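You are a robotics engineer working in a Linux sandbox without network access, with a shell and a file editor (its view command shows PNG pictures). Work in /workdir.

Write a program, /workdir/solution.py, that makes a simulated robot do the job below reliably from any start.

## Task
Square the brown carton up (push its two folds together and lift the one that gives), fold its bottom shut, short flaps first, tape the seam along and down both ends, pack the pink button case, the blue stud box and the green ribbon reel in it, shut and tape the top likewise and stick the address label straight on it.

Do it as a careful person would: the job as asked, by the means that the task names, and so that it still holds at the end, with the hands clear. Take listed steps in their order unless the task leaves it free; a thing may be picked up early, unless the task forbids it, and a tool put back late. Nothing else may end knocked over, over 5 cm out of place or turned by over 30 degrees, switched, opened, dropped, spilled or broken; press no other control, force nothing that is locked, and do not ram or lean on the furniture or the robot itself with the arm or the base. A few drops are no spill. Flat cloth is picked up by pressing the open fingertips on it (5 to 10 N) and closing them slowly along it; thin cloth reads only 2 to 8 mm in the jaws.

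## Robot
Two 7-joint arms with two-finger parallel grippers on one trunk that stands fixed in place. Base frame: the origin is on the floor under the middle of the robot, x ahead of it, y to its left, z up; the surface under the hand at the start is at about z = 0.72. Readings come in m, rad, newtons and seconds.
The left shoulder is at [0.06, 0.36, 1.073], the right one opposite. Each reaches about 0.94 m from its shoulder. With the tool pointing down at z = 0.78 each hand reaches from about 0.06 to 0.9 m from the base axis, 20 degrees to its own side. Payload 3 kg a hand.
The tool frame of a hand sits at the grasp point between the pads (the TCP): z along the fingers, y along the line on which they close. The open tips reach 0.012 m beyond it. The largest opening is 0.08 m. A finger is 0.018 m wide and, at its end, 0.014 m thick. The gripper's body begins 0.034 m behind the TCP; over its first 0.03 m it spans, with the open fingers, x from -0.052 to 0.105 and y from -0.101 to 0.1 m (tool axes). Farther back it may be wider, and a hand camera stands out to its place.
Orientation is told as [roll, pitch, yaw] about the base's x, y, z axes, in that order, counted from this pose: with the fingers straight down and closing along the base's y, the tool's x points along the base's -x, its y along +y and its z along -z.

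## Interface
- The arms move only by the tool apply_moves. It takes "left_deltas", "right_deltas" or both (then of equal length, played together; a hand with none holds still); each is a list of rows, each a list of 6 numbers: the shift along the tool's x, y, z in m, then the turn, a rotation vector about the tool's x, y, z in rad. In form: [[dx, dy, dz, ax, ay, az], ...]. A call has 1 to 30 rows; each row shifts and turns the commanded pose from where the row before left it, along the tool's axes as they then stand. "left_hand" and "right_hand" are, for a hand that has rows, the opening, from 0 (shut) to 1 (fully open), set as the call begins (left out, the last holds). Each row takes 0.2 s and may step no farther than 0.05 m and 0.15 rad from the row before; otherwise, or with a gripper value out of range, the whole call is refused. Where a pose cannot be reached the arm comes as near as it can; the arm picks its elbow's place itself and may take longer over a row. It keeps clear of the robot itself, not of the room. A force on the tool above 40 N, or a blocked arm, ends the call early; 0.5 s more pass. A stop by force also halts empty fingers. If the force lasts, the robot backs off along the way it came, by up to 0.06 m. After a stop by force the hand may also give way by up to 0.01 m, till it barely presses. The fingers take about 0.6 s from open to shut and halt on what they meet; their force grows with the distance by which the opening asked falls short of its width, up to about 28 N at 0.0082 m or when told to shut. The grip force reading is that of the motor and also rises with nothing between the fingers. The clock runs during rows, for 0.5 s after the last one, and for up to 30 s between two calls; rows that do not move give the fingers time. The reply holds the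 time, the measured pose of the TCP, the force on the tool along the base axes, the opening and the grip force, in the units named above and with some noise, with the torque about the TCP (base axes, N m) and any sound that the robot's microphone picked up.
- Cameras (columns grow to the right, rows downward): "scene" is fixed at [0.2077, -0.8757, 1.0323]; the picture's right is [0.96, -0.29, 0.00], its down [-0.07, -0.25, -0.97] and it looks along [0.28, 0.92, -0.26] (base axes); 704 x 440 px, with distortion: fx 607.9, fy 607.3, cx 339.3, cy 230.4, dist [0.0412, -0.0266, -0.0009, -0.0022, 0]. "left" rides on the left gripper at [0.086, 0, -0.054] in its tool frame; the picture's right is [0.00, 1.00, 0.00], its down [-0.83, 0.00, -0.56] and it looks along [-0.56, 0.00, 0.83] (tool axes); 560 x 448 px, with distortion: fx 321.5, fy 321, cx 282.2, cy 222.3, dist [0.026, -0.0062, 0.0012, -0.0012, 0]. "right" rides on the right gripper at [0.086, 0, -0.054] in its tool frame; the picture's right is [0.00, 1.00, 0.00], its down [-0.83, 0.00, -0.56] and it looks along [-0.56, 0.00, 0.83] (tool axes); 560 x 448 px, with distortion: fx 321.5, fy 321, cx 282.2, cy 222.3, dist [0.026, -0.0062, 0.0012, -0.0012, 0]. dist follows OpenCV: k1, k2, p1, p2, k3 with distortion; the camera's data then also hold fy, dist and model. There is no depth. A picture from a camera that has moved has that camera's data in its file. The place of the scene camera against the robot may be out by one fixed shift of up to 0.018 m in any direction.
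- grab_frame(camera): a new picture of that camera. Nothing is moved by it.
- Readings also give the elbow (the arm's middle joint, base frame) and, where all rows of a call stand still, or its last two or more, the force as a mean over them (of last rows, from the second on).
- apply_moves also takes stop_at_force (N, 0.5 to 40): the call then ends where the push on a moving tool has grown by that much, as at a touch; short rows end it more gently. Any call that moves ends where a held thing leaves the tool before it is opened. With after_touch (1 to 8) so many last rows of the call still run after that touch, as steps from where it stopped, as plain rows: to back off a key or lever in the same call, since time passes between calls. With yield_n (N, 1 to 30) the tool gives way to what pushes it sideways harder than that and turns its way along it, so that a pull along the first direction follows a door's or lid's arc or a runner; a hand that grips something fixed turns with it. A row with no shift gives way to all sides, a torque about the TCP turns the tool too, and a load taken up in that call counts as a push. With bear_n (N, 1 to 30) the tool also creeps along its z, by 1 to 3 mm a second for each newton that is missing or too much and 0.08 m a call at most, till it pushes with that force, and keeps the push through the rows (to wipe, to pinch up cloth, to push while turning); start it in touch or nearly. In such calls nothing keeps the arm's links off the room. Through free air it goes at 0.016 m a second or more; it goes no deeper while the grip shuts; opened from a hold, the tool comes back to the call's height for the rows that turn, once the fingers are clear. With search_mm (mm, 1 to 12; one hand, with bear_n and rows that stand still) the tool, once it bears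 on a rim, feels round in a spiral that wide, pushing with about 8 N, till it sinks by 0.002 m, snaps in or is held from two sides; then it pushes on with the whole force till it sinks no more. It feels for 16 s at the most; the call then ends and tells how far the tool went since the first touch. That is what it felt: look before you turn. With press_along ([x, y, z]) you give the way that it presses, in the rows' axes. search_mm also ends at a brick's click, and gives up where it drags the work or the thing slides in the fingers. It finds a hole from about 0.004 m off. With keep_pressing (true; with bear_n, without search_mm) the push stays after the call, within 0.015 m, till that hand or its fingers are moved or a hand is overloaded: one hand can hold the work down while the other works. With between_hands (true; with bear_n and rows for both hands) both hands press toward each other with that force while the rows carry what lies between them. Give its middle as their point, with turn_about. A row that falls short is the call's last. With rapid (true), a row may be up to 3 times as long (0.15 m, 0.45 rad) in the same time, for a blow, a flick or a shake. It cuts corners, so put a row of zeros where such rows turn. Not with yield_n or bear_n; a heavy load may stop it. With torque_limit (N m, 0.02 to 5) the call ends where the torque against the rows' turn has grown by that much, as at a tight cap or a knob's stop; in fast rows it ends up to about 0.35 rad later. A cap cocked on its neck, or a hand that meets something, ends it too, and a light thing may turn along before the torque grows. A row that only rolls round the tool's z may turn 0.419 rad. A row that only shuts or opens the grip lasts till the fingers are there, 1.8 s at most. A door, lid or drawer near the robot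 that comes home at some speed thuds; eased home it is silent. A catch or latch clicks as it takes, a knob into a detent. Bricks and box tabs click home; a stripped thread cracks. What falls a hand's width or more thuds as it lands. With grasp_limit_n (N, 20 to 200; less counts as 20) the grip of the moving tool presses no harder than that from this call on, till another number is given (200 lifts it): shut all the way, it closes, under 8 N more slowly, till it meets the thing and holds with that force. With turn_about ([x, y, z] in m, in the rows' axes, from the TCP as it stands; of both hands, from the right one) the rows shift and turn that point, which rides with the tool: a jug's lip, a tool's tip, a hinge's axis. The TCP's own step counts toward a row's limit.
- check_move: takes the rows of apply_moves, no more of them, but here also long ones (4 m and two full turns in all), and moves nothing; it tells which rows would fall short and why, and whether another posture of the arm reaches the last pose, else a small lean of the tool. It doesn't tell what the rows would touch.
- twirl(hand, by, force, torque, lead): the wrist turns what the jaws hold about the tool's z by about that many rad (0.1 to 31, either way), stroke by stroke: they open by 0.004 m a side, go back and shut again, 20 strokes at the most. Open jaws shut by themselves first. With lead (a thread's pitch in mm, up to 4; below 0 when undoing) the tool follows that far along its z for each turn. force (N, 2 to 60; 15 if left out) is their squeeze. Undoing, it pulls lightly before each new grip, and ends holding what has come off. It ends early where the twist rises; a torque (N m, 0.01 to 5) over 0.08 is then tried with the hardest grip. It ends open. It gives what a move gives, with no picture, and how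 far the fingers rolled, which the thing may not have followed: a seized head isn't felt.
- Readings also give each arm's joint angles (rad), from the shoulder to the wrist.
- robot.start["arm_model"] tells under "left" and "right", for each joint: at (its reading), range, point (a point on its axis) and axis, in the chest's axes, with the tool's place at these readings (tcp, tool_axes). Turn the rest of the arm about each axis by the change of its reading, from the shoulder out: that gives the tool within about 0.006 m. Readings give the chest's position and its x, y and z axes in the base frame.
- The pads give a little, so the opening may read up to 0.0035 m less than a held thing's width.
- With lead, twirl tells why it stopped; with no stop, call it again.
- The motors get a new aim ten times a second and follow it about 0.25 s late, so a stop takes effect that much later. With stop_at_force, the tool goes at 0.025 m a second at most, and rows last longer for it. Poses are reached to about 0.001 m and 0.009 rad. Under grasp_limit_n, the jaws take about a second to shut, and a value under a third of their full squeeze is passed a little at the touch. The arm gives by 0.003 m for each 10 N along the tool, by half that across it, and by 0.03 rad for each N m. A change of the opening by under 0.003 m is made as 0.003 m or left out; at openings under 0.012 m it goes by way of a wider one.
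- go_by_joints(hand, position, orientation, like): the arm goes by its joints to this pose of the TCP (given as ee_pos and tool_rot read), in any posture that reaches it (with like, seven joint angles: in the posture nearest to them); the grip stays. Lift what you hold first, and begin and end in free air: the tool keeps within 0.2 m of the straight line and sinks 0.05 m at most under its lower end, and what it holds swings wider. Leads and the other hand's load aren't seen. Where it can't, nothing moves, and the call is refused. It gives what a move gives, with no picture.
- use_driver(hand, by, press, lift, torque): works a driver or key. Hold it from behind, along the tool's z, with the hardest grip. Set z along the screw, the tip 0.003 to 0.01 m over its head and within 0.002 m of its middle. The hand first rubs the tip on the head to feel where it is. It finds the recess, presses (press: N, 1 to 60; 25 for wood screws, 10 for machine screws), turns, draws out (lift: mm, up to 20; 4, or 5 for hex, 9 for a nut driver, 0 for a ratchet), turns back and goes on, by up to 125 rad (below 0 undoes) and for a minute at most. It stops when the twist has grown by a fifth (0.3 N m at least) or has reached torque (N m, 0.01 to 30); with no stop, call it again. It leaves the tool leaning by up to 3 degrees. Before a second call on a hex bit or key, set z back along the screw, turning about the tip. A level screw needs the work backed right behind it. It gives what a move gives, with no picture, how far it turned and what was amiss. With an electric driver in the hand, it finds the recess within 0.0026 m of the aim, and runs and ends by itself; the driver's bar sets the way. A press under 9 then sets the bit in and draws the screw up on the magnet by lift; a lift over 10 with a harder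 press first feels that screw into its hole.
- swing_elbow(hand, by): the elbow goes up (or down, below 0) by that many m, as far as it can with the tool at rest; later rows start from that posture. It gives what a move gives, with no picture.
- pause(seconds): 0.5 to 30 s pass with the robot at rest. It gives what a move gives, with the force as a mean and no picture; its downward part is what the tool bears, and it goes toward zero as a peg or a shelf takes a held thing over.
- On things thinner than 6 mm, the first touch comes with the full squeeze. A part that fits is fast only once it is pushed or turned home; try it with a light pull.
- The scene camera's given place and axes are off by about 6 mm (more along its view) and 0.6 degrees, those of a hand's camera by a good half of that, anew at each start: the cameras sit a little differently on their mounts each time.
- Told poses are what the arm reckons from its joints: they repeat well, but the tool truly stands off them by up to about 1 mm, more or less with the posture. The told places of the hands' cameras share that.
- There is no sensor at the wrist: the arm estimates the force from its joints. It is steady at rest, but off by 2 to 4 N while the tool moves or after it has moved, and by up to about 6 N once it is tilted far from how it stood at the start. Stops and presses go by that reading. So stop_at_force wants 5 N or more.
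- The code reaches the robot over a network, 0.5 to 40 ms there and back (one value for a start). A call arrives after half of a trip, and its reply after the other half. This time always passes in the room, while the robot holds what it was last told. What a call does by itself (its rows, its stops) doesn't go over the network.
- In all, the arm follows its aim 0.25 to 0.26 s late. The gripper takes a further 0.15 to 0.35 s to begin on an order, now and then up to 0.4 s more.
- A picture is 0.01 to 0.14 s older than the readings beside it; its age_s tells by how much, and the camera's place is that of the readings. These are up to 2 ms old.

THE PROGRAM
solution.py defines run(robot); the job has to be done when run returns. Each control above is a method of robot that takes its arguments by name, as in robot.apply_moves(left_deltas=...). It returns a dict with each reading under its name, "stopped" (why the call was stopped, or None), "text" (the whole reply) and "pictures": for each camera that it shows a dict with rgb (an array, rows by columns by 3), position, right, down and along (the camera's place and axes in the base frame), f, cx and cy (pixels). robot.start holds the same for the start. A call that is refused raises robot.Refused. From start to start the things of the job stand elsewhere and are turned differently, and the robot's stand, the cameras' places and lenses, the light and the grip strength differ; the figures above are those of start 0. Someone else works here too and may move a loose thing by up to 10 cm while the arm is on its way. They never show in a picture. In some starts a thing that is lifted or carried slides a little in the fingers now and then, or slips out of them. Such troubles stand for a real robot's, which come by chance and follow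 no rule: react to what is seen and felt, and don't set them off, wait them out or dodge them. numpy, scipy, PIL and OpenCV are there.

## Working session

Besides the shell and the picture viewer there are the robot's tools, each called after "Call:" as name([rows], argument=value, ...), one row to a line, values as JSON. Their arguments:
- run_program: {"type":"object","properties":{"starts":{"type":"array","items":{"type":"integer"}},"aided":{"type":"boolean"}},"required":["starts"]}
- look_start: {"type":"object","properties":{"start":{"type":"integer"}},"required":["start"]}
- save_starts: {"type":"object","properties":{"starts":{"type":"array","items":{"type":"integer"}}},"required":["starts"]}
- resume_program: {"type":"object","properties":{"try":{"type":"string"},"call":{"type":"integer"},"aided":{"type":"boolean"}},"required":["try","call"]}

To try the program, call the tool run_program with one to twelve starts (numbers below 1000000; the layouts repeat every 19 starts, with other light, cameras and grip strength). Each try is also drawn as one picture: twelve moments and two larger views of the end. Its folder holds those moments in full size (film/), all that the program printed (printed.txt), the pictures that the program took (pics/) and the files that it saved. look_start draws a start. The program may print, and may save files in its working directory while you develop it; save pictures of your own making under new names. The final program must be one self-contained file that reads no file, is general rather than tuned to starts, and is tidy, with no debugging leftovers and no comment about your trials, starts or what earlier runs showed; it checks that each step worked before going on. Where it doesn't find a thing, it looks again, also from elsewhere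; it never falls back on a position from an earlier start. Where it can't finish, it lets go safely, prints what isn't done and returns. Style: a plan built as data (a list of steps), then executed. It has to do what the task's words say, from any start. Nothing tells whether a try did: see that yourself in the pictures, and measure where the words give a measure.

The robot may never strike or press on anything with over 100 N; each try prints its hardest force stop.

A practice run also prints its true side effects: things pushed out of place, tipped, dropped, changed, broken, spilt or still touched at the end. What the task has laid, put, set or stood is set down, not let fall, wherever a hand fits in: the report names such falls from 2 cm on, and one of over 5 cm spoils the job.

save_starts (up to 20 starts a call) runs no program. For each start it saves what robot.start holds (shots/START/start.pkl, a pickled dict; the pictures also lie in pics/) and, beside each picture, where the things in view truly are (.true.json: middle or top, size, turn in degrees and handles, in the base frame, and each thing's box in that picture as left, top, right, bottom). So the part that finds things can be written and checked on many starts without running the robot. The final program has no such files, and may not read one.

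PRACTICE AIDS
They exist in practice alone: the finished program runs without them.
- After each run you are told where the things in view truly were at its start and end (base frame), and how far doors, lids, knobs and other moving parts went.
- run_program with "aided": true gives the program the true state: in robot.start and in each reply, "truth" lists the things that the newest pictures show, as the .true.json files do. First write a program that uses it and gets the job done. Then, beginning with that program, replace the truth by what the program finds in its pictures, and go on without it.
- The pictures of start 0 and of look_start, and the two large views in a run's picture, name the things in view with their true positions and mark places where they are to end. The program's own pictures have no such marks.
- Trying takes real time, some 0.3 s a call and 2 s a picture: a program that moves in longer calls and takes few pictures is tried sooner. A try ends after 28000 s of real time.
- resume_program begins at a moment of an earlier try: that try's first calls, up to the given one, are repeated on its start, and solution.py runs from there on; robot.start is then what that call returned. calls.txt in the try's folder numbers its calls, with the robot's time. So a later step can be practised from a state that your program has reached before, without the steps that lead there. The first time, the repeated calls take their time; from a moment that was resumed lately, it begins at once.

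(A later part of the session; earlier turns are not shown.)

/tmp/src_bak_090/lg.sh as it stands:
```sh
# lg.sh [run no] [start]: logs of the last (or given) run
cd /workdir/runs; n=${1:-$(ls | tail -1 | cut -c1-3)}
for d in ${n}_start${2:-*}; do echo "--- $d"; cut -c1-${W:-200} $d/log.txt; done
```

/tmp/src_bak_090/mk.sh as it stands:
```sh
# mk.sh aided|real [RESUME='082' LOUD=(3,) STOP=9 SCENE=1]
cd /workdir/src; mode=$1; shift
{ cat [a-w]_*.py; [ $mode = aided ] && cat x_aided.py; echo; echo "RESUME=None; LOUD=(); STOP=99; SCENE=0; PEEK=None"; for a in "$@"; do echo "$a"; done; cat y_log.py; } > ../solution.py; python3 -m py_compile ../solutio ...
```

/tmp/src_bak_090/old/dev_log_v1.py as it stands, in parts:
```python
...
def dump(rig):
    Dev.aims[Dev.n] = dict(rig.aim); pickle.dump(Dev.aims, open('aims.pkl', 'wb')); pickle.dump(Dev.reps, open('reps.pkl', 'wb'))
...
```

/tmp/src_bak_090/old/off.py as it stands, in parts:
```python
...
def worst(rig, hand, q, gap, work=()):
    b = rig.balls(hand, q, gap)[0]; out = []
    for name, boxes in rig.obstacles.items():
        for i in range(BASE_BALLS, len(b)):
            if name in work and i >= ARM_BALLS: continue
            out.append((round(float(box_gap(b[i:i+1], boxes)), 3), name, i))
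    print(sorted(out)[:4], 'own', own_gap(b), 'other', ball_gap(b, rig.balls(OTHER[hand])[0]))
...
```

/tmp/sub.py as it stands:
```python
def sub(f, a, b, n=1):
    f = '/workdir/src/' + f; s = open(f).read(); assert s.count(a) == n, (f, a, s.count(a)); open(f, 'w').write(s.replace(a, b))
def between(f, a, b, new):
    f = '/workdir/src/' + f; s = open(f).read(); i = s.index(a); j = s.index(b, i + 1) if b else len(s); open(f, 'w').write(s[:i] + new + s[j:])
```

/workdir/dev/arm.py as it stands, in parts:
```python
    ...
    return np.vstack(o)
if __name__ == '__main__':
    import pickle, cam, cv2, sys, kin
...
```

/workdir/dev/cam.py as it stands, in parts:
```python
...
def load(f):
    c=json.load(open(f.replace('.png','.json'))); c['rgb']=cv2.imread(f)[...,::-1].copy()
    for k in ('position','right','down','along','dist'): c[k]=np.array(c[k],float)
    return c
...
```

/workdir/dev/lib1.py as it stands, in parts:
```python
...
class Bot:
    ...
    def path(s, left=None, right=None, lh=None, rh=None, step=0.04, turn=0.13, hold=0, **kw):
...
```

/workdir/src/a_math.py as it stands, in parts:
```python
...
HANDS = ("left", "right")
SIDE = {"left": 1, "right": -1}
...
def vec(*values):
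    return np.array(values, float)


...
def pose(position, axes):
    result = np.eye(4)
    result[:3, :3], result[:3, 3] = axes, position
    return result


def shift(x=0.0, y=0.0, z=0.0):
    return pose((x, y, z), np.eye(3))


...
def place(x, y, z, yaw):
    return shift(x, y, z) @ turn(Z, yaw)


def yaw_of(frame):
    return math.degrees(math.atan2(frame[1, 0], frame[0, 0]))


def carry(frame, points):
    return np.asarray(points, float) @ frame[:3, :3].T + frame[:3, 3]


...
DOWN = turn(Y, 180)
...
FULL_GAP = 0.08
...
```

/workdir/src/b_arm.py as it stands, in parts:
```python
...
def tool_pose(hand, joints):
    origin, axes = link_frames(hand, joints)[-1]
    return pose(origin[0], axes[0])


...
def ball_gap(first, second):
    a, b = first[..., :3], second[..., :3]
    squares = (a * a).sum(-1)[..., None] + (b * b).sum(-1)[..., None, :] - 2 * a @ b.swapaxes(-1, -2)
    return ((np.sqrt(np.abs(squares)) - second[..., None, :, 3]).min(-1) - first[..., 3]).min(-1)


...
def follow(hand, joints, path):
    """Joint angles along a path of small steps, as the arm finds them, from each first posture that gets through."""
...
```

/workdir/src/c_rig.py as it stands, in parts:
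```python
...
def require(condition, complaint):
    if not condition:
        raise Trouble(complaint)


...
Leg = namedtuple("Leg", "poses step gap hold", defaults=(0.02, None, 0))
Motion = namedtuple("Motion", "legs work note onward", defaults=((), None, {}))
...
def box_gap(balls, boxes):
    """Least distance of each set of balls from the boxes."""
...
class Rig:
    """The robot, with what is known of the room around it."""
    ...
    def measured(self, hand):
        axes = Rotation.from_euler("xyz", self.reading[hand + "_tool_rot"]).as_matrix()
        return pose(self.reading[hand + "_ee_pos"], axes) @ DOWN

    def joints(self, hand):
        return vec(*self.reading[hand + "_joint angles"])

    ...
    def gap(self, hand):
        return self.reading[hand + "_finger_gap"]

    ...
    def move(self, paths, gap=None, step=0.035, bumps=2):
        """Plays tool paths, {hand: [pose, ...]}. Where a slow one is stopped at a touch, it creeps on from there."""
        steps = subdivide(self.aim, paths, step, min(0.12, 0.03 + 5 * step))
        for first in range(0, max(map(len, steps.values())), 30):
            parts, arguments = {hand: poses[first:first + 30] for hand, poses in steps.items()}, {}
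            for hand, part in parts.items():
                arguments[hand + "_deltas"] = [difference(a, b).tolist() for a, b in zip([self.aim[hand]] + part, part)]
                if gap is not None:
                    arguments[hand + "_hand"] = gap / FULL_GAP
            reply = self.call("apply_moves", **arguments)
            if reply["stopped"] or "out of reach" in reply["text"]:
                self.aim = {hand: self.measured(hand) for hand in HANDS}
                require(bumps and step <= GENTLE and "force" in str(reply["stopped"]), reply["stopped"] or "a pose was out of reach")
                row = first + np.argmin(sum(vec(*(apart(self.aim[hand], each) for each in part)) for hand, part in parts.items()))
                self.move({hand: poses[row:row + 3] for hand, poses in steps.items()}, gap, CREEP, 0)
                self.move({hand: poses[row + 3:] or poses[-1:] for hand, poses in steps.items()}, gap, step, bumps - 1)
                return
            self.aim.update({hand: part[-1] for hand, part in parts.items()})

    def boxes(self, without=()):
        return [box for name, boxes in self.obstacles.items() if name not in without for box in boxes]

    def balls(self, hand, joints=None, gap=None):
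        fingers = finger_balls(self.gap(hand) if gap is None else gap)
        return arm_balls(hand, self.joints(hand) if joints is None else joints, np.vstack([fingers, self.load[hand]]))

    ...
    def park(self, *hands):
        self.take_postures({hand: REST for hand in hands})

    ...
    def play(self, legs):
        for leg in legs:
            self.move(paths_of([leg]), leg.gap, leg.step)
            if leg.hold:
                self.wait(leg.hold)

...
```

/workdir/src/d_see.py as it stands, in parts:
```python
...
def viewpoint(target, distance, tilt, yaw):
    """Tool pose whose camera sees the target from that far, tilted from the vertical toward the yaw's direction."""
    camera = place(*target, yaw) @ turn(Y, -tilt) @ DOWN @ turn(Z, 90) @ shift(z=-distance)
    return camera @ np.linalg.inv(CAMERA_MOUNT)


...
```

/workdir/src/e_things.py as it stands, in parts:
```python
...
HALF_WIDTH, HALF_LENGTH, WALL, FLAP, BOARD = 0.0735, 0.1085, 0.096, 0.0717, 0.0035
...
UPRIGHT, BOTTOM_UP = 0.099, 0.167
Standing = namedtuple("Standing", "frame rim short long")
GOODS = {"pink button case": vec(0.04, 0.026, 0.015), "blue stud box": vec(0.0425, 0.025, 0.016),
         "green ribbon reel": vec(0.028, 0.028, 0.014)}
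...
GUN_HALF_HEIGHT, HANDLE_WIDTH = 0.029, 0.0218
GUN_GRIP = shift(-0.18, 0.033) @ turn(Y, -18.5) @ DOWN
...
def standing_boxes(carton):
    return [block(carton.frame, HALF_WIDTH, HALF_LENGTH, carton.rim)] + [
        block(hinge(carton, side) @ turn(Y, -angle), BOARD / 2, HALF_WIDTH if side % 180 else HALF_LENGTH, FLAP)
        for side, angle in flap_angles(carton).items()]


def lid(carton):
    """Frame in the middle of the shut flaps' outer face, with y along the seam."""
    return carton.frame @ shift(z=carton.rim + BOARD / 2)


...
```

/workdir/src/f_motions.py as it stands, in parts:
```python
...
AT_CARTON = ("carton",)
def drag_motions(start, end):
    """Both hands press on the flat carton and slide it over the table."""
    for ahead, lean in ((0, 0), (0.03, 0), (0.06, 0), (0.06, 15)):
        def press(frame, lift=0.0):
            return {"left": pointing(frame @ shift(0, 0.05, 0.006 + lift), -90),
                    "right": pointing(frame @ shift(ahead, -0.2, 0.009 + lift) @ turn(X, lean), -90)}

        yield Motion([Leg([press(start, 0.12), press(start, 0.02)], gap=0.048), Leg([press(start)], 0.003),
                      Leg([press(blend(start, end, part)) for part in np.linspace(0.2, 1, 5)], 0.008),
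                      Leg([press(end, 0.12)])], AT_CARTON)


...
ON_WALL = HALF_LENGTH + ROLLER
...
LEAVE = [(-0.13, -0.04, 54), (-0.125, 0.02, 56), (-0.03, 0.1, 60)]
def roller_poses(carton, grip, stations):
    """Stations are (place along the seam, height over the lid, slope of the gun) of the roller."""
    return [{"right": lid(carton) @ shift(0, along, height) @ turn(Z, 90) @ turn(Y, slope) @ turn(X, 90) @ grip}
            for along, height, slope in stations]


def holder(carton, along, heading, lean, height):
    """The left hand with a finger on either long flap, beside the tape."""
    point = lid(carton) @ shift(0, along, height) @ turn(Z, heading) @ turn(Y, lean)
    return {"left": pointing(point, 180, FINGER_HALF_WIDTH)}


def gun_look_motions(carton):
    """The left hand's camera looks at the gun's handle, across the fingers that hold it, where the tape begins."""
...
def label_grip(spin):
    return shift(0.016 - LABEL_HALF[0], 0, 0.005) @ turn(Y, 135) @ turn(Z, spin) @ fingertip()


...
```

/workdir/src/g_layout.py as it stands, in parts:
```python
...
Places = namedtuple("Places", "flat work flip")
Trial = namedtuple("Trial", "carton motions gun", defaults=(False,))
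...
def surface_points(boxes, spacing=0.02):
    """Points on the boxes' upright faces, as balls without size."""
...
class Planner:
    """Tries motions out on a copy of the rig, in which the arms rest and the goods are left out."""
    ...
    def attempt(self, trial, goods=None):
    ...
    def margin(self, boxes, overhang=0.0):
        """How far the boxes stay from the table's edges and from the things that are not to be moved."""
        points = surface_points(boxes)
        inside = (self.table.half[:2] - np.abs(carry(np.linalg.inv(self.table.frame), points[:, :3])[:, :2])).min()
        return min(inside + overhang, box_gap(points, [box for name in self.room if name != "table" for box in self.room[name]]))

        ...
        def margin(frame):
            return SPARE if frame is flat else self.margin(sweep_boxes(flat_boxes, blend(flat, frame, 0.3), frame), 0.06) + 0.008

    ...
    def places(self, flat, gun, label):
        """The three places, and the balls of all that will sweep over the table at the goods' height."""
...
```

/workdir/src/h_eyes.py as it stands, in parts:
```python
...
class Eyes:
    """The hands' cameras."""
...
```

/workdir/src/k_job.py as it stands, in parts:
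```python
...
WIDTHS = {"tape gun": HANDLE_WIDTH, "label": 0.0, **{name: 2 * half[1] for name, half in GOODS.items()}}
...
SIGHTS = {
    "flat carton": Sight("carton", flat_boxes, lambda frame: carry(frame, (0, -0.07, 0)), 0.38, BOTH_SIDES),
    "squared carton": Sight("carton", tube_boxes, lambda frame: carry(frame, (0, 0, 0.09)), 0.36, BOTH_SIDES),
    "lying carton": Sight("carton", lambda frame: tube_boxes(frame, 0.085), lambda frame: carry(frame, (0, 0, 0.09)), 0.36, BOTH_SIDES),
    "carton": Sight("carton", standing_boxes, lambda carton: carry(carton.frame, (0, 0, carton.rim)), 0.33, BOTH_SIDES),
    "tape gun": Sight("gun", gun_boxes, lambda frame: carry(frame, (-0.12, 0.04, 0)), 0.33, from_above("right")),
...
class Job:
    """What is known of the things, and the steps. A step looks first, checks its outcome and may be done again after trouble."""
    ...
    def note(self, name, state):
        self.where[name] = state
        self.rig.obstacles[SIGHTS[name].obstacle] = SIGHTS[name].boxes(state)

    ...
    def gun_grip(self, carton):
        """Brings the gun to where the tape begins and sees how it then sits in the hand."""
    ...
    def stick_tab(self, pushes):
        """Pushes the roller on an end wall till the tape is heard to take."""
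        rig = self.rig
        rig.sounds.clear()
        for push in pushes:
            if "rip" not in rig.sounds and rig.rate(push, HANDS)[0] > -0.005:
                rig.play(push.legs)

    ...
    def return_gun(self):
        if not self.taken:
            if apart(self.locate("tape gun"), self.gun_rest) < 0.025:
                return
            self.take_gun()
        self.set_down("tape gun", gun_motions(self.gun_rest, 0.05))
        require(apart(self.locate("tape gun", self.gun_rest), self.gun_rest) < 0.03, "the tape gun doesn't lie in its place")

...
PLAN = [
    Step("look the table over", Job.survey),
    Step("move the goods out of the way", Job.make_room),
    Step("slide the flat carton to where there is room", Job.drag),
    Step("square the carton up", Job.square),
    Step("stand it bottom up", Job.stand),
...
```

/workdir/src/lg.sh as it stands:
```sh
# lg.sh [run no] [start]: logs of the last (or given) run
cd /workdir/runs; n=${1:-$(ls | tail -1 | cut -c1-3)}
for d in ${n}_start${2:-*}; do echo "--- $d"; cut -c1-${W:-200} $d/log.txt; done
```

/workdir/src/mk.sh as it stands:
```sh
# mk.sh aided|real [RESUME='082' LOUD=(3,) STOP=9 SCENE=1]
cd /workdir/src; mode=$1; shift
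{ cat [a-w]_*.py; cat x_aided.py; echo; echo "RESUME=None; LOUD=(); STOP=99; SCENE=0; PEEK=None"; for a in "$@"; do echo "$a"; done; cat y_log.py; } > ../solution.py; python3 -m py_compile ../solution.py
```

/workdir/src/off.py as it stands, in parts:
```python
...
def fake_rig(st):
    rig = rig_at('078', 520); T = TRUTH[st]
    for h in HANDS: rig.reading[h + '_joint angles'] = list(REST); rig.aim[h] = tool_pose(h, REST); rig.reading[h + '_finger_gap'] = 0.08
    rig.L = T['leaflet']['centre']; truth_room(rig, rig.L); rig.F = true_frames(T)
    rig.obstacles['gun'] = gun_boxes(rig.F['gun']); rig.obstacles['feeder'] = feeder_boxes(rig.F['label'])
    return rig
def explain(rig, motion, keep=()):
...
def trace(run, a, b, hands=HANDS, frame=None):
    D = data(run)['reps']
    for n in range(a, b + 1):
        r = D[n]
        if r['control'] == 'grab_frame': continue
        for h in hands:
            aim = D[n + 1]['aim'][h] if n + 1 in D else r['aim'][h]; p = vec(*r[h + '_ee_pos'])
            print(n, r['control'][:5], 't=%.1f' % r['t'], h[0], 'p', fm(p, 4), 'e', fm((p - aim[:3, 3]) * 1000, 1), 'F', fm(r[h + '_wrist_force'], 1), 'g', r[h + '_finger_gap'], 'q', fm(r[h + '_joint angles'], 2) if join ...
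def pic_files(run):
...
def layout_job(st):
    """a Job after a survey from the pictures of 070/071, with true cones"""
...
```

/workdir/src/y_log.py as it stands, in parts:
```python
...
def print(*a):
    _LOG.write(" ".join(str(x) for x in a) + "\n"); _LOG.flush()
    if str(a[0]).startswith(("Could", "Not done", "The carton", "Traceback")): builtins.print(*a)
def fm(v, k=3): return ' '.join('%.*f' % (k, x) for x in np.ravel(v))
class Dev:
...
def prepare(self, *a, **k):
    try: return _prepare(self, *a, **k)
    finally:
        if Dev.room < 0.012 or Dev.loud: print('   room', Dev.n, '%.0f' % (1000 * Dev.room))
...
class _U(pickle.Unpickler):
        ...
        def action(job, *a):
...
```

```bash
cd /workdir; cat > /tmp/ed.py <<'E'
exec(open('/tmp/sub.py').read())
between('f_motions.py', 'TAIL = 0.042', 'LEAVE = [', '''BY_WALL = ON_WALL + 0.003
TAIL = 0.044
TACK = [(ON_WALL + 0.015, 0.04, 96), (ON_WALL + 0.01, -0.02, 101), (BY_WALL, -TAIL - 0.002, 106), (BY_WALL, -0.014, 106)]
CLIMB = [(BY_WALL, 0.008, 100), (ON_WALL - 0.005, 0.016, 96), (0.1, 0.016, 95), (0.1, 0.009, 95), (0.08, 0.009, 85)]
ALONG = [(0.06, 0.009, 65), (0.03, 0.008, 50), (-0.09, 0.008, 38)]
FAR = 15
DESCEND = [(-0.1, 0.008, 30), (-HALF_LENGTH, 0.009, 22), (-0.116, 0.008, max(FAR, 18)), (-0.1215, 0.002, FAR), (-BY_WALL, -0.012, FAR), (-BY_WALL, -TAIL, FAR)]
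TILT = [(-BY_WALL, -TAIL, slope) for slope in (26, 37)]
CUT = [(0.003 - ON_WALL, -TAIL, slope) for slope in (46, 50, 54, 58)]
''')
between('f_motions.py', 'def gun_look_motions(carton):', 'def label_grip(spin):', '''def gun_look_motions(carton):
    """The left hand's camera looks at the gun's handle, across the fingers that hold it, where the tape begins."""
    first, *onward = (each["right"] for each in roller_poses(carton, GUN_GRIP, TACK + CLIMB + ALONG + DESCEND + TILT + CUT))
    handle = carry(first @ np.linalg.inv(GUN_GRIP), (-0.23, 0.033, 0))
    for tilt, heading in itertools.product((80, 65), (-90, -75, -105, -60)):
        yield Motion([Leg([{"left": viewpoint(handle, 0.3, tilt, yaw_of(carton.frame) + heading), "right": first}])],
                     AT_CARTON, None, {"right": onward})


def tape_start_motions(carton, grip):
    """The left hand holds the flaps shut while the gun goes to two places on the near end, and from there up onto the lid."""
    onward = {"right": [each["right"] for each in roller_poses(carton, grip, ALONG + DESCEND + TILT + CUT + LEAVE)]}
    tack, climb = roller_poses(carton, grip, TACK), roller_poses(carton, grip, CLIMB)
    for heading, lean in ((225, 25), (215, 20), (215, 28), (210, 35)):
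        def hold(height):
            return holder(carton, -0.05, heading, lean, height)

        yield Motion([Leg([hold(0.08) | tack[0]]), Leg([hold(0.08), hold(0.01)], 0.015, FULL_GAP), Leg([hold(-0.005)], 0.005),
                      Leg(tack[1:-1], 0.012), Leg(tack[-1:], 0.008), Leg(climb[:-1], 0.006), Leg(climb[-1:], 0.004),
                      Leg([hold(0.03), {"left": shift(-0.02, 0.03) @ hold(0.08)["left"]}], 0.015)], AT_CARTON, None, onward)


def tape_end_motions(carton, grip):
    """The left hand holds the carton from behind the gun while the tape is drawn down the far end and cut."""
    for heading, lean in ((90, 30), (90, 40), (105, 25), (75, 35)):
        def hold(height):
            return holder(carton, 0.06, heading, lean, height)

        yield Motion([Leg([hold(0.08) | roller_poses(carton, grip, ALONG)[-1]]), Leg([hold(0.08), hold(0.01)], 0.015, FULL_GAP),
                      Leg([hold(-0.005)], 0.005), Leg(roller_poses(carton, grip, DESCEND), 0.005), Leg(roller_poses(carton, grip, TILT), 0.01),
                      *(Leg([each], 0.004) for each in roller_poses(carton, grip, CUT)),
                      Leg(roller_poses(carton, grip, LEAVE[:2]), 0.01), Leg([hold(0.03), {"left": shift(0, 0.05) @ hold(0.1)["left"]}]),
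                      Leg(roller_poses(carton, grip, LEAVE[2:]))], AT_CARTON)


def dab_legs(carton, grip, station, depth):
    """A quick push of the roller on an end wall, and back; under a slow one the gun would give in the fingers."""
    along, height, slope = station
    return [Leg([each]) for each in roller_poses(carton, grip, [(np.sign(along) * (ON_WALL - depth), height, slope), station])]


''')
between('k_job.py', "    def stick_tab(self, pushes):", "    def return_gun(self):", '''    def dab(self, carton, grip, station, depth):
        """Pushes the roller on an end wall, deeper each time, till the tape is heard to take."""
        self.rig.sounds.clear()
        for more in (0, 0.003, 0.006, 0.009, 0.012):
            if "rip" not in self.rig.sounds:
                self.rig.play(dab_legs(carton, grip, station, depth + more))

    def tape(self):
        rig = self.rig
        carton = self.where["carton"]._replace(short=90, long=90)
        grip = self.gun_grip(carton)
        *holding, low, high, climb, roll, release = rig.prepare(tape_start_motions(carton, grip)).legs
        rig.play(holding)
        for leg, station in zip((low, high), TACK[-2:]):
            rig.play([leg])
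            self.dab(carton, grip, station, 0.007)
        rig.sounds.clear()
        rig.play([climb, roll])
        require("rip" in rig.sounds and rig.gap("right") < HANDLE_WIDTH + 0.0018, "the roller doesn't lay tape on the lid")
        rig.play([release])
        self.note("carton", carton)
        rig.park("left")
        rig.play([Leg(roller_poses(carton, grip, ALONG), 0.004)])
        legs = rig.prepare(tape_end_motions(carton, grip), keep=("right",)).legs
        first, last = len(legs) - 4 - len(CUT), len(legs) - 3
        rig.play(legs[:first])
        self.dab(carton, grip, DESCEND[-1], 0.005)
        for leg in legs[first:last]:
            if "snap" not in rig.sounds:
                rig.play([leg])
        rig.play(legs[last:])
        require("snap" in rig.sounds, "the tape is not cut")

''')
between('y_log.py', "_stick_tab = Job.stick_tab", "_identify = Job.identify\n", '''_dab = Job.dab
def dab(self, *a):
    n = Dev.n; _dab(self, *a)
    if Dev.n - n != 2 or 'rip' not in self.rig.sounds: print('   DAB', Dev.n, fm(a[2]), (Dev.n - n) // 2, self.rig.sounds, self.rig.reading['right_gripper_force'], self.rig.gap('right'))
Job.dab = dab
''')
E
python3 /tmp/ed.py; bash src/mk.sh real "RESUME='094_start41'" STOP=11 "LOUD=(8,)"
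cat > /tmp/t2.py <<'E'
exec(open('/workdir/src/off.py').read())
for st in range(int(sys.argv[1]),19,2):
    job=layout_job(st); rig=job.rig; P=Planner(rig); pl=Places(*pickle.load(open('/tmp/off/places_%d.pkl'%st,'rb'))[0]); out=[]
    for far in (20,15,10):
        DESCEND[2:]=[(-0.116, 0.008, max(far, 18)), (-0.1215, 0.002, far), (-BY_WALL, -0.012, far), (-BY_WALL, -TAIL, far)]
        for rim in (BOTTOM_UP,UPRIGHT):
            shut=Standing(pl.work,rim,90,90)
            r,m=P.attempt(Trial(standing_boxes(shut),tape_start_motions(shut,GUN_GRIP),True)); out.append('%3d'%(1000*r))
            if far==15: out.append('('+explain(P.rig,m)+')')
        out.append('|')
    print(st,fm(pl.work[:2,3]),*out,flush=True)
E
(OMP_NUM_THREADS=1 python3 /tmp/t2.py 0 > /tmp/o0 2>&1 &  OMP_NUM_THREADS=1 python3 /tmp/t2.py 1 > /tmp/o1 2>&1; wait); cat /tmp/o0 /tmp/o1 | sort -n
```

```text
0 0.400 -0.207  24  14 |  24 (24 arms @82%; 57 r:own @68% [r m0.03 s0.1])  -7 (-7 r:clutter b30 @71%; -1 arms @92%) |  24 -30 |
1 0.420 -0.137  33  18 |  33 (33 arms @46%; 41 l:stand b19 @93% [r m0.04 s0.1])  -4 (-4 r:clutter b30 @71%; 0 l:stand b13 @93%) |  33 -26 |
2 0.424 -0.163  34  -2 |  34 (34 arms @46%; 36 r:wall b30 @20%)  -2 (-2 r:leaflet b30 @19%; 0 l:stand b13 @93%) |  34  -7 |
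3 0.400 -0.234  32  15 |  32 (32 arms @82%; 47 r:own @68% [r m0.03 s0.1])  -2 (-2 r:clutter b30 @71%; 1 arms @92%) |  32 -19 |
4 0.420 -0.132  33  20 |  33 (33 arms @46%; 39 l:stand b19 @93% [r m0.03 s0.1])  -1 (-1 r:clutter b30 @71%; 0 l:stand b13 @93%) |  33 -23 |
5 0.400 -0.271  19  16 |  19 (19 arms @0%; 47 r:own @98%)  -2 (-2 r:clutter b30 @71%; -1 arms @92%) |  19 -17 |
6 0.400 -0.157  40  14 |  40 (40 arms @46%; 55 l:stand b19 @93% [r m0.03 s0.1])  -7 (-7 r:clutter b30 @71%; -6 l:stand b13 @93%) |  36 -30 |
7 0.470 -0.172   5  22 |   5 (5 arms @46%; 16 l:stand b13 @93%)   2 (2 r:clutter b30 @71%; 6 arms @0%) |   5 -15 |
8 0.400 -0.129  41  12 |  41 (41 arms @96%; 46 l:stand b19 @96% [r m0.04 s0.1])  -8 (-8 r:clutter b30 @71%; 0 l:stand b13 @89%) |  36 -30 |
9 0.470 -0.187   5  28 |   5 (5 arms @0%; 31 l:stand b13 @93%)  24 (24 r:clutter b30 @71%; 24 arms @0%) |   5   7 |
10 0.420 -0.285  22  19 |  22 (22 arms @0%; 45 r:own @98%)  -3 (-3 r:clutter b30 @71%; 15 arms @96%) |  22 -25 |
11 0.470 -0.171   5  25 |   5 (5 arms @46%; 16 l:stand b13 @93%)   6 (6 r:clutter b30 @71%; 14 arms @0%) |   5 -10 |
12 0.482 -0.247  17  20 |  17 (17 arms @46%; 69 r:wall b30 @20% [r m0.03 s0.1])  20 (20 arms @46%; 33 r:leaflet b30 @19%) |  17  20 |
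13 0.482 -0.227  17  22 |  17 (17 arms @46%; 69 r:wall b30 @20% [r m0.03 s0.1])  22 (22 arms @46%; 32 r:feeder b63 @19%) |  17  20 |
14 0.400 -0.183  35  15 |  35 (35 arms @82%; 61 r:clutter b30 @71% [r m0.03 s0.1])  -2 (-2 r:clutter b30 @71%; 9 l:stand b13 @93%) |  35 -18 |
15 0.400 -0.281  18  20 |  18 (18 arms @46%; 49 r:own @98%)  -2 (-2 r:clutter b30 @71%; 1 arms @92%) |  18 -24 |
16 0.400 -0.155  37  15 |  37 (37 l:stand b19 @93%; 37 arms @46% [r m0.04 s0.1])  -7 (-7 r:clutter b30 @71%; -5 l:stand b13 @93%) |  37 -29 |
17 0.376 -0.146  38  29 |  38 (38 arms @96%; 45 l:stand b19 @96% [r m0.03 s0.1])   8 (8 r:clutter b30 @71%; 24 l:stand b13 @89%) |  38 -10 |
18 0.400 -0.241  27  13 |  27 (27 arms @82%; 43 r:own @68% [r m0.03 s0.1])  -8 (-8 r:clutter b30 @71%; -5 arms @92%) |  27 -31 |
```

Call:
resume_program(try="094_start41", call=181)

```text
start 41: the program ran to its end; ended at 514 s after 81 calls; force stops 0; side effects: none; picture: runs/100_start41/film.png
truly, at the start (base frame, m): brown carton middle [0.4, -0.169, 0.722], turned -107.0 degrees; pink button case middle [0.341, 0.03, 0.735], turned -7.0 degrees; brown carton inside top [0.36, -0.157, 0.793], turned -107.0 degrees; blue stud box middle [0.443, 0.041, 0.736], turned -101.0 degrees; green ribbon reel middle [0.598, -0.111, 0.734], turned -60.0 degrees; address label middle [0.62, 0.042, 0.795], turned -71.0 degrees; leaflet middle [0.743, -0.26, 0.853], turned -90.0 degrees; brown carton back top flap middle [0.439, -0.328, 0.731], turned to 0.0 degrees (shut 90.0, open 0.0); brown carton right top flap middle [0.425, -0.36, 0.724], turned to -0.0 degrees (shut 90.0, open 0.0); brown carton front top flap middle [0.48, -0.194, 0.722], turned to 0.0 degrees (shut 90.0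, open 0.0); label feeder middle [0.644, 0.05, 0.757], turned -71.0 degrees; red tape gun middle [0.456, -0.52, 0.749], turned 8.0 degrees; brown carton left top flap middle [0.487, -0.159, 0.728], turned to 0.0 degrees (shut 90.0, open 0.0); brown carton back wall middle [0.359, -0.303, 0.731], turned to 178.0 degrees (shut 90.0, open 0.0); brown carton right wall middle [0.348, -0.337, 0.724], turned to 2.0 degrees (shut 90.0, open 0.0); brown carton left wall middle [0.41, -0.136, 0.728], turned to 2.0 degrees (shut 90.0, open 0.0)
truly, at the end (base frame, m): brown carton middle [0.334, -0.213, 0.839], turned -106.0 degrees; pink button case middle [0.341, 0.03, 0.735], turned -7.0 degrees; brown carton inside top [0.404, -0.232, 0.881], turned -106.0 degrees; blue stud box middle [0.443, 0.041, 0.736], turned -101.0 degrees; green ribbon reel middle [0.568, -0.037, 0.734], turned -60.0 degrees; address label middle [0.62, 0.042, 0.795], turned -71.0 degrees; brown carton right bottom flap middle [0.385, -0.303, 0.879], turned to 97.6 degrees (shut 90.0, open 0.0); brown carton left bottom flap middle [0.422, -0.165, 0.88], turned to 95.1 degrees (shut 90.0, open 0.0); brown carton front bottom flap middle [0.369, -0.223, 0.887], turned to 90.6 degrees (shut 90.0, open 0.0); brown carton right wall middle [0.375, -0.336, 0.839], turned to 88.8 degrees (shut 90.0, open 0.0); brown carton left wall middle [0.432, -0.131, 0.839], turned to 88.8 degrees (shut 90.0, open 0.0); brown carton back bottom flap middle [0.438, -0.245, 0.887], turned to 90.5 degrees (shut 90.0, open 0.0); brown carton back wall middle [0.472, -0.254, 0.839], turned to 91.2 degrees (shut 90.0, open 0.0); brown carton right top flap middle [0.374, -0.336, 0.759], turned to -0.0 degrees (shut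 90.0, open 0.0); brown carton left top flap middle [0.432, -0.131, 0.759], turned to -0.0 degrees (shut 90.0, open 0.0); brown carton front top flap middle [0.335, -0.213, 0.755], turned to 1.4 degrees (shut 90.0, open 0.0)
truly, parts that move: brown carton back top flap turns from 90 (shut) to 0 (open) degrees: 0 at the start, 0 to 1.3 on the way, 1.3 at the end; brown carton right top flap turns from 90 (shut) to 0 (open) degrees: -0 at the start, -0 to -0 on the way, -0 at the end; brown carton front top flap turns from 90 (shut) to 0 (open) degrees: 0 at the start, 0 to 1.4 on the way, 1.4 at the end; brown carton left top flap turns from 90 (shut) to 0 (open) degrees: 0 at the start, 0 to 0 on the way, -0 at the end; brown carton back wall turns from 90 (shut) to 0 (open) degrees: 178 at the start, 91 to 178 on the way, 91.2 at the end; brown carton right wall turns from 90 (shut) to 0 (open) degrees: 2 at the start, 2 to 88.8 on the way, 88.8 at the end; brown carton left wall turns from 90 (shut) to 0 (open) degrees: 2 at the start, 2 to 89 on the way, 88.8 at the end; door lever turns from 0 (shut) to 40 (open) degrees: -0 at the start, -0 to -0 on the way, -0 at the end
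```

```bash
cd /workdir; W=170 bash src/lg.sh
```

```text
--- 100_start41
resumed 181 8
== 8 @181 t=362 (0s) tape the bottom
   room 188 60
   [189] l p=0.512 0.141 1.231 e=0.3 0.1 -0.2 F=2.1 -0.5 0.4 g=0.08
   [189] r p=0.457 -0.053 1.105 e=0.1 -0.0 0.3 F=3.9 -0.6 -1.9 g=0.022
   find 190 held s0.55/0.10 off -1 -2 -0.4   
   room 202 26
   [203] l p=0.397 -0.280 0.983 e=0.6 0.1 0.1 F=-1.1 2.6 -1.0 g=0.08
   [203] r p=0.458 -0.053 1.104 e=0.1 0.3 0.1 F=3.1 -0.6 -2.9 g=0.022
   [204] l p=0.397 -0.280 0.916 e=0.7 -0.4 3.0 F=-0.3 2.2 7.2 g=0.08
   [205] l p=0.397 -0.281 0.903 e=-0.0 -1.0 4.8 F=-0.5 1.3 12.2 g=0.0793
   [206] r p=0.462 -0.036 1.006 e=-0.3 0.3 -0.7 F=3.3 -1.4 -1.5 g=0.022
   [207] r p=0.460 -0.045 1.007 e=0.1 1.0 0.8 F=4.7 2.8 -3.8 g=0.022
   [208] r p=0.462 -0.037 1.006 e=-0.1 -0.6 0.2 F=3.3 -1.9 -3.5 g=0.022
   [209] r p=0.459 -0.048 1.007 e=0.4 0.7 0.4 F=4.2 4.0 -2.4 g=0.0225
   [210] r p=0.462 -0.037 1.006 e=-0.5 -0.2 0.0 F=2.8 -1.7 -2.6 g=0.022
   DAB 210 0.123 -0.046 106.000 2 ['rip'] 21.2 0.022
   [211] r p=0.463 -0.037 1.038 e=0.2 -0.5 0.1 F=3.1 -1.3 -4.1 g=0.022
   [212] r p=0.460 -0.045 1.038 e=0.4 1.4 0.3 F=4.1 3.8 -2.4 g=0.022
   [213] r p=0.463 -0.037 1.038 e=0.3 -0.6 -0.3 F=3.5 -1.7 -2.3 g=0.022
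   [214] r p=0.447 -0.090 1.077 e=0.1 0.5 3.3 F=3.6 0.1 6.6 g=0.022
   [215] r p=0.433 -0.140 1.083 e=0.1 0.3 3.3 F=2.7 1.3 5.4 g=0.022
   [216] l p=0.377 -0.250 0.983 e=0.2 0.4 -0.5 F=0.9 0.5 -0.4 g=0.08
   [223] r p=0.350 -0.437 1.034 e=0.4 -0.2 0.6 F=1.9 1.3 3.5 g=0.0222
   room 225 49
   [226] l p=0.423 -0.177 0.984 e=0.6 0.0 0.3 F=0.1 3.4 -1.6 g=0.08
   [226] r p=0.350 -0.437 1.034 e=0.6 -0.1 0.6 F=1.6 0.4 3.0 g=0.0222
   [227] l p=0.422 -0.177 0.913 e=0.4 0.1 -0.1 F=-0.4 -1.5 -0.6 g=0.08
   [228] l p=0.422 -0.177 0.903 e=0.4 -0.2 4.4 F=-1.0 0.7 10.0 g=0.08
   [230] r p=0.329 -0.512 0.923 e=0.5 -1.0 -0.3 F=3.0 -0.5 -2.5 g=0.022
   [231] r p=0.331 -0.506 0.923 e=-0.1 -2.4 -0.1 F=0.9 -4.9 -1.6 g=0.0225
   [232] r p=0.329 -0.511 0.923 e=0.4 -0.4 -0.1 F=2.8 -0.4 -2.3 g=0.0225
   [233] r p=0.340 -0.471 0.979 e=0.7 -0.3 -0.5 F=2.5 -0.2 -3.8 g=0.0225
   [234] r p=0.348 -0.444 0.996 e=0.2 0.2 -0.7 F=2.6 1.5 -4.0 g=0.0225
   heard 235 ['snap']
   [235] r p=0.350 -0.434 1.003 e=-0.3 -0.3 -0.4 F=1.3 -0.9 -3.2 g=0.0225
   [236] r p=0.353 -0.424 1.076 e=0.2 0.2 -0.2 F=2.8 -0.1 -4.1 g=0.022
   [237] l p=0.422 -0.128 1.003 e=-0.2 -0.3 -0.6 F=1.9 1.8 -1.3 g=0.08
   [238] r p=0.383 -0.322 1.160 e=0.5 -0.9 -0.5 F=2.4 -0.4 -4.8 g=0.022
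== 9 @238 t=478 (201s) put the tape gun back
   find 252 tape s0.47/0.30 off 2 -2 -0.5   
== 10 @252 t=501 (241s) check the bottom tape
   find 257 carton s0.22/0.65 off -2 -0 0.2 87 87 90 90 88  
   tape 262 1.00 1.00 1.00
== 11 @262 t=514 (261s) set the carton straight
== end @262 t=514 (261s) cpu 9 {'go_by_joints': 112, 'apply_moves': 133, 'grab_frame': 7, 'pause': 2}
```

```bash
cd /workdir; cat > /tmp/ed.py <<'E'
exec(open('/tmp/sub.py').read())
between('f_motions.py', 'FAR = 15', 'CUT = [', '''DESCEND = [(-0.1, 0.008, 31), (-HALF_LENGTH, 0.009, 25), (-0.116, 0.008, 22), (-0.1215, 0.002, 22), (-BY_WALL, -0.012, 22), (-BY_WALL, -TAIL, 22)]
TILT = [(-BY_WALL, -TAIL, slope) for slope in (30, 38)]
''')
sub('k_job.py', "self.dab(carton, grip, station, 0.007)", "self.dab(carton, grip, station, 0.008)")
sub('k_job.py', "self.dab(carton, grip, DESCEND[-1], 0.005)", "self.dab(carton, grip, DESCEND[-1], 0.006)")
E
python3 /tmp/ed.py
cat > src/dry.py <<'E'
"""dry run of the whole job on kinematics: python3 dry.py layouts...  (a layout >= 100 is a jittered one)"""
exec(open('/workdir/src/off.py').read())
import traceback
class Sim:
    class Refused(Exception): pass
    def __init__(s, rig):
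        s.rig = rig; s.q = {h: rig.joints(h) for h in HANDS}; s.aim = {h: tool_pose(h, s.q[h]) for h in HANDS}; s.g = dict.fromkeys(HANDS, 0.08); s.width = 0; s.n = 0; s.worst = (1, '')
    def rep(s, **k):
        s.n += 1; r = dict(stopped=None, text='', heard='rip, snap' if s.n % 2 else 'rip')
        for h in HANDS:
            t = tool_pose(h, s.q[h]); r.update({h + '_ee_pos': t[:3, 3], h + '_tool_rot': Rotation.from_matrix((t @ DOWN)[:3, :3]).as_euler('xyz'), h + '_joint angles': s.q[h], h + '_finger_gap': s.g[h], h + '_wrist_force': (0, 10 * SIDE[h], 0)})
        return r | k
    def pause(s, seconds): return s.rep()
    def go_by_joints(s, hand, position, like, orientation):
        s.q[hand] = vec(*like) + 0.0; s.aim[hand] = tool_pose(hand, s.q[hand]); return s.rep()
    def apply_moves(s, **a):
        for h in HANDS:
            if h + '_hand' in a: s.g[h] = a[h + '_hand'] * FULL_GAP or s.width
            for row in a.get(h + '_deltas', ()):
                s.aim[h] = s.aim[h] @ pose(row[:3], Rotation.from_rotvec(row[3:]).as_matrix()); w = follow(h, s.q[h], [s.aim[h]] * 2)
                if not len(w): s.aim[h] = tool_pose(h, s.q[h]); return s.rep(text='out of reach')
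                s.q[h] = w[0, -1]
        g = ball_gap(*(s.rig.balls(h, s.q[h], s.g[h]) for h in HANDS))[0]
        if g < s.worst[0]: s.worst = (g, s.step)
        return s.rep()
recognise = lambda name, views, guess, **k: (1.0, guess)
is_gone = lambda *a: False
tape_shares = lambda *a: [1]
tint_shares = lambda *a: np.ma.zeros(3)
place_inside = lambda name, *a: 0.05 * Job.end
Eyes.view = lambda s, h: None
_handle, _set_down, _choose, _tp = Job.handle, Job.set_down, Rig.choose, Rig.take_postures
def handle(s, name, legs): s.rig.robot.width = WIDTHS.get(name, 0); return _handle(s, name, legs)
def set_down(s, *a): Job.end = _set_down(s, *a); return Job.end
Job.handle, Job.set_down = handle, set_down
_prepare = Rig.prepare
def choose(s, *a, **k): r = _choose(s, *a, **k); s.last = r; return r
def prepare(s, *a, **k):
    try: return _prepare(s, *a, **k)
    finally:
        if s.last[0] < 0.008: OUT.append('%s:room %d' % (s.robot.step, 1000 * s.last[0]))
def tp(s, goals):
    t = time.process_time()
    try: _tp(s, goals)
    finally:
        if time.process_time() - t > 4: OUT.append('%s:route %.0fs' % (s.robot.step, time.process_time() - t))
Rig.choose, Rig.prepare, Rig.take_postures = choose, prepare, tp
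def jitter(job, seed):
    """things moved about as between the layouts"""
    R = np.random.default_rng(seed); rig = job.rig; P = Planner(rig); old = dict(job.where)
    for _ in range(5000):
        for n, f in old.items():
            d = 0.04 if n in GOODS else 0.02
            job.note(n, place(*(f[:3, 3] + (*R.uniform(-d, d, 2), 0)), yaw_of(f) + R.uniform(-1, 1) * (180 if n in GOODS else 6)))
        keys = [SIGHTS[n].obstacle for n in old]
        if all(box_gap(surface_points(rig.obstacles[k], 0.01), rig.boxes((k, 'table'))) > (0.018 if k in GOODS else 0.002) for k in keys) and all(P.margin(rig.obstacles[k]) > -0.5 and box_gap(np.r_[job.where[k][:3, 3] - (0, 0, 0.1), 0][None], rig.obstacles['table']) < -0.04 for k in GOODS): return
    for n, f in old.items(): job.note(n, f)
    OUT.append('nojitter')
def dry(st, stop=99):
    global OUT; OUT = []
    job = layout_job(st % 19 if st < 100 else (st - 100) % 19); rig = job.rig; sim = rig.robot = Sim(rig); rig.reading.update(sim.rep()); t0 = time.process_time(); rig.random = np.random.default_rng(st)
    if st >= 100: jitter(job, st)
    def survey(job):
        job.gun_rest = job.where['tape gun']; pf = '/tmp/off/places_%d.pkl' % st
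        if os.environ.get('PLAN') or not os.path.exists(pf):
            pl, swept = Planner(rig).places(*(job.where[name] for name in ("flat carton", "tape gun", "label"))); pickle.dump((tuple(pl), swept), open(pf, 'wb'))
        pl, job.swept = pickle.load(open(pf, 'rb')); job.places = Places(*pl); OUT.append('%s %d %.0fs' % (fm(pl[1][:2, 3]), yaw_of(pl[1]), time.process_time() - t0))
    for i, step in enumerate(PLAN[:stop]):
        sim.step = i
        try: survey(job) if i == 0 else step.action(job, *step.arguments)
        except Trouble as e: OUT.append('%d FAIL %s' % (i, e)); job.failed = True; break
    print(st, '%.0fs' % (time.process_time() - t0), 'arms %d@%s' % (1000 * sim.worst[0], sim.worst[1]), '|', '; '.join(OUT), flush=True)
    return job
if __name__ == '__main__' and len(sys.argv) > 1:
    for st in sys.argv[1:]: dry(int(st))
E
cat > src/dry.sh <<'E'
# dry.sh layouts...
printf "%s\n" "$@" | OMP_NUM_THREADS=1 xargs -P2 -n1 python3 /workdir/src/dry.py 2>&1 | sort -n | cut -c1-260
E
time PLAN=1 timeout 560 bash src/dry.sh 5 0 9 12
```

```text
0 95s arms 30@8 | 0.400 -0.207 -15 6s; 17:room 4; 21:route 14s
5 56s arms 34@6 | 0.400 -0.271 -15 4s; 8:route 33s; 8 FAIL the arms find no way to their places
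9 57s arms 25@8 | 0.482 -0.187 -32 32s
12 58s arms 22@16 | 0.482 -0.247 -32 27s; 16:room 7
real	2m35.297s
user	4m21.142s
sys	0m7.365s
```

```bash
cd /workdir; wc -l src/*.py; ls runs | tail -8; cat src/mk.sh; cat /tmp/sub.py
```

```text
   109 src/a_math.py
   169 src/b_arm.py
   347 src/c_rig.py
   235 src/d_see.py
    75 src/dry.py
   141 src/e_things.py
   353 src/f_motions.py
   144 src/g_layout.py
   189 src/h_eyes.py
   445 src/k_job.py
   137 src/off.py
    45 src/x_aided.py
   138 src/y_log.py
  2527 total
094_start43
094_start45
095_start19
096_start19
097_start41
098_start41
099_start41
100_start41
# mk.sh aided|real [RESUME='082' LOUD=(3,) STOP=9 SCENE=1]
cd /workdir/src; mode=$1; shift
{ cat [a-w]_*.py; cat x_aided.py; echo; echo "RESUME=None; LOUD=(); STOP=99; SCENE=0; PEEK=None"; for a in "$@"; do echo "$a"; done; cat y_log.py; } > ../solution.py; python3 -m py_compile ../solution.py
def sub(f, a, b, n=1):
    f = '/workdir/src/' + f; s = open(f).read(); assert s.count(a) == n, (f, a, s.count(a)); open(f, 'w').write(s.replace(a, b))
def between(f, a, b, new):
    f = '/workdir/src/' + f; s = open(f).read(); i = s.index(a); j = s.index(b, i + 1) if b else len(s); open(f, 'w').write(s[:i] + new + s[j:])
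```

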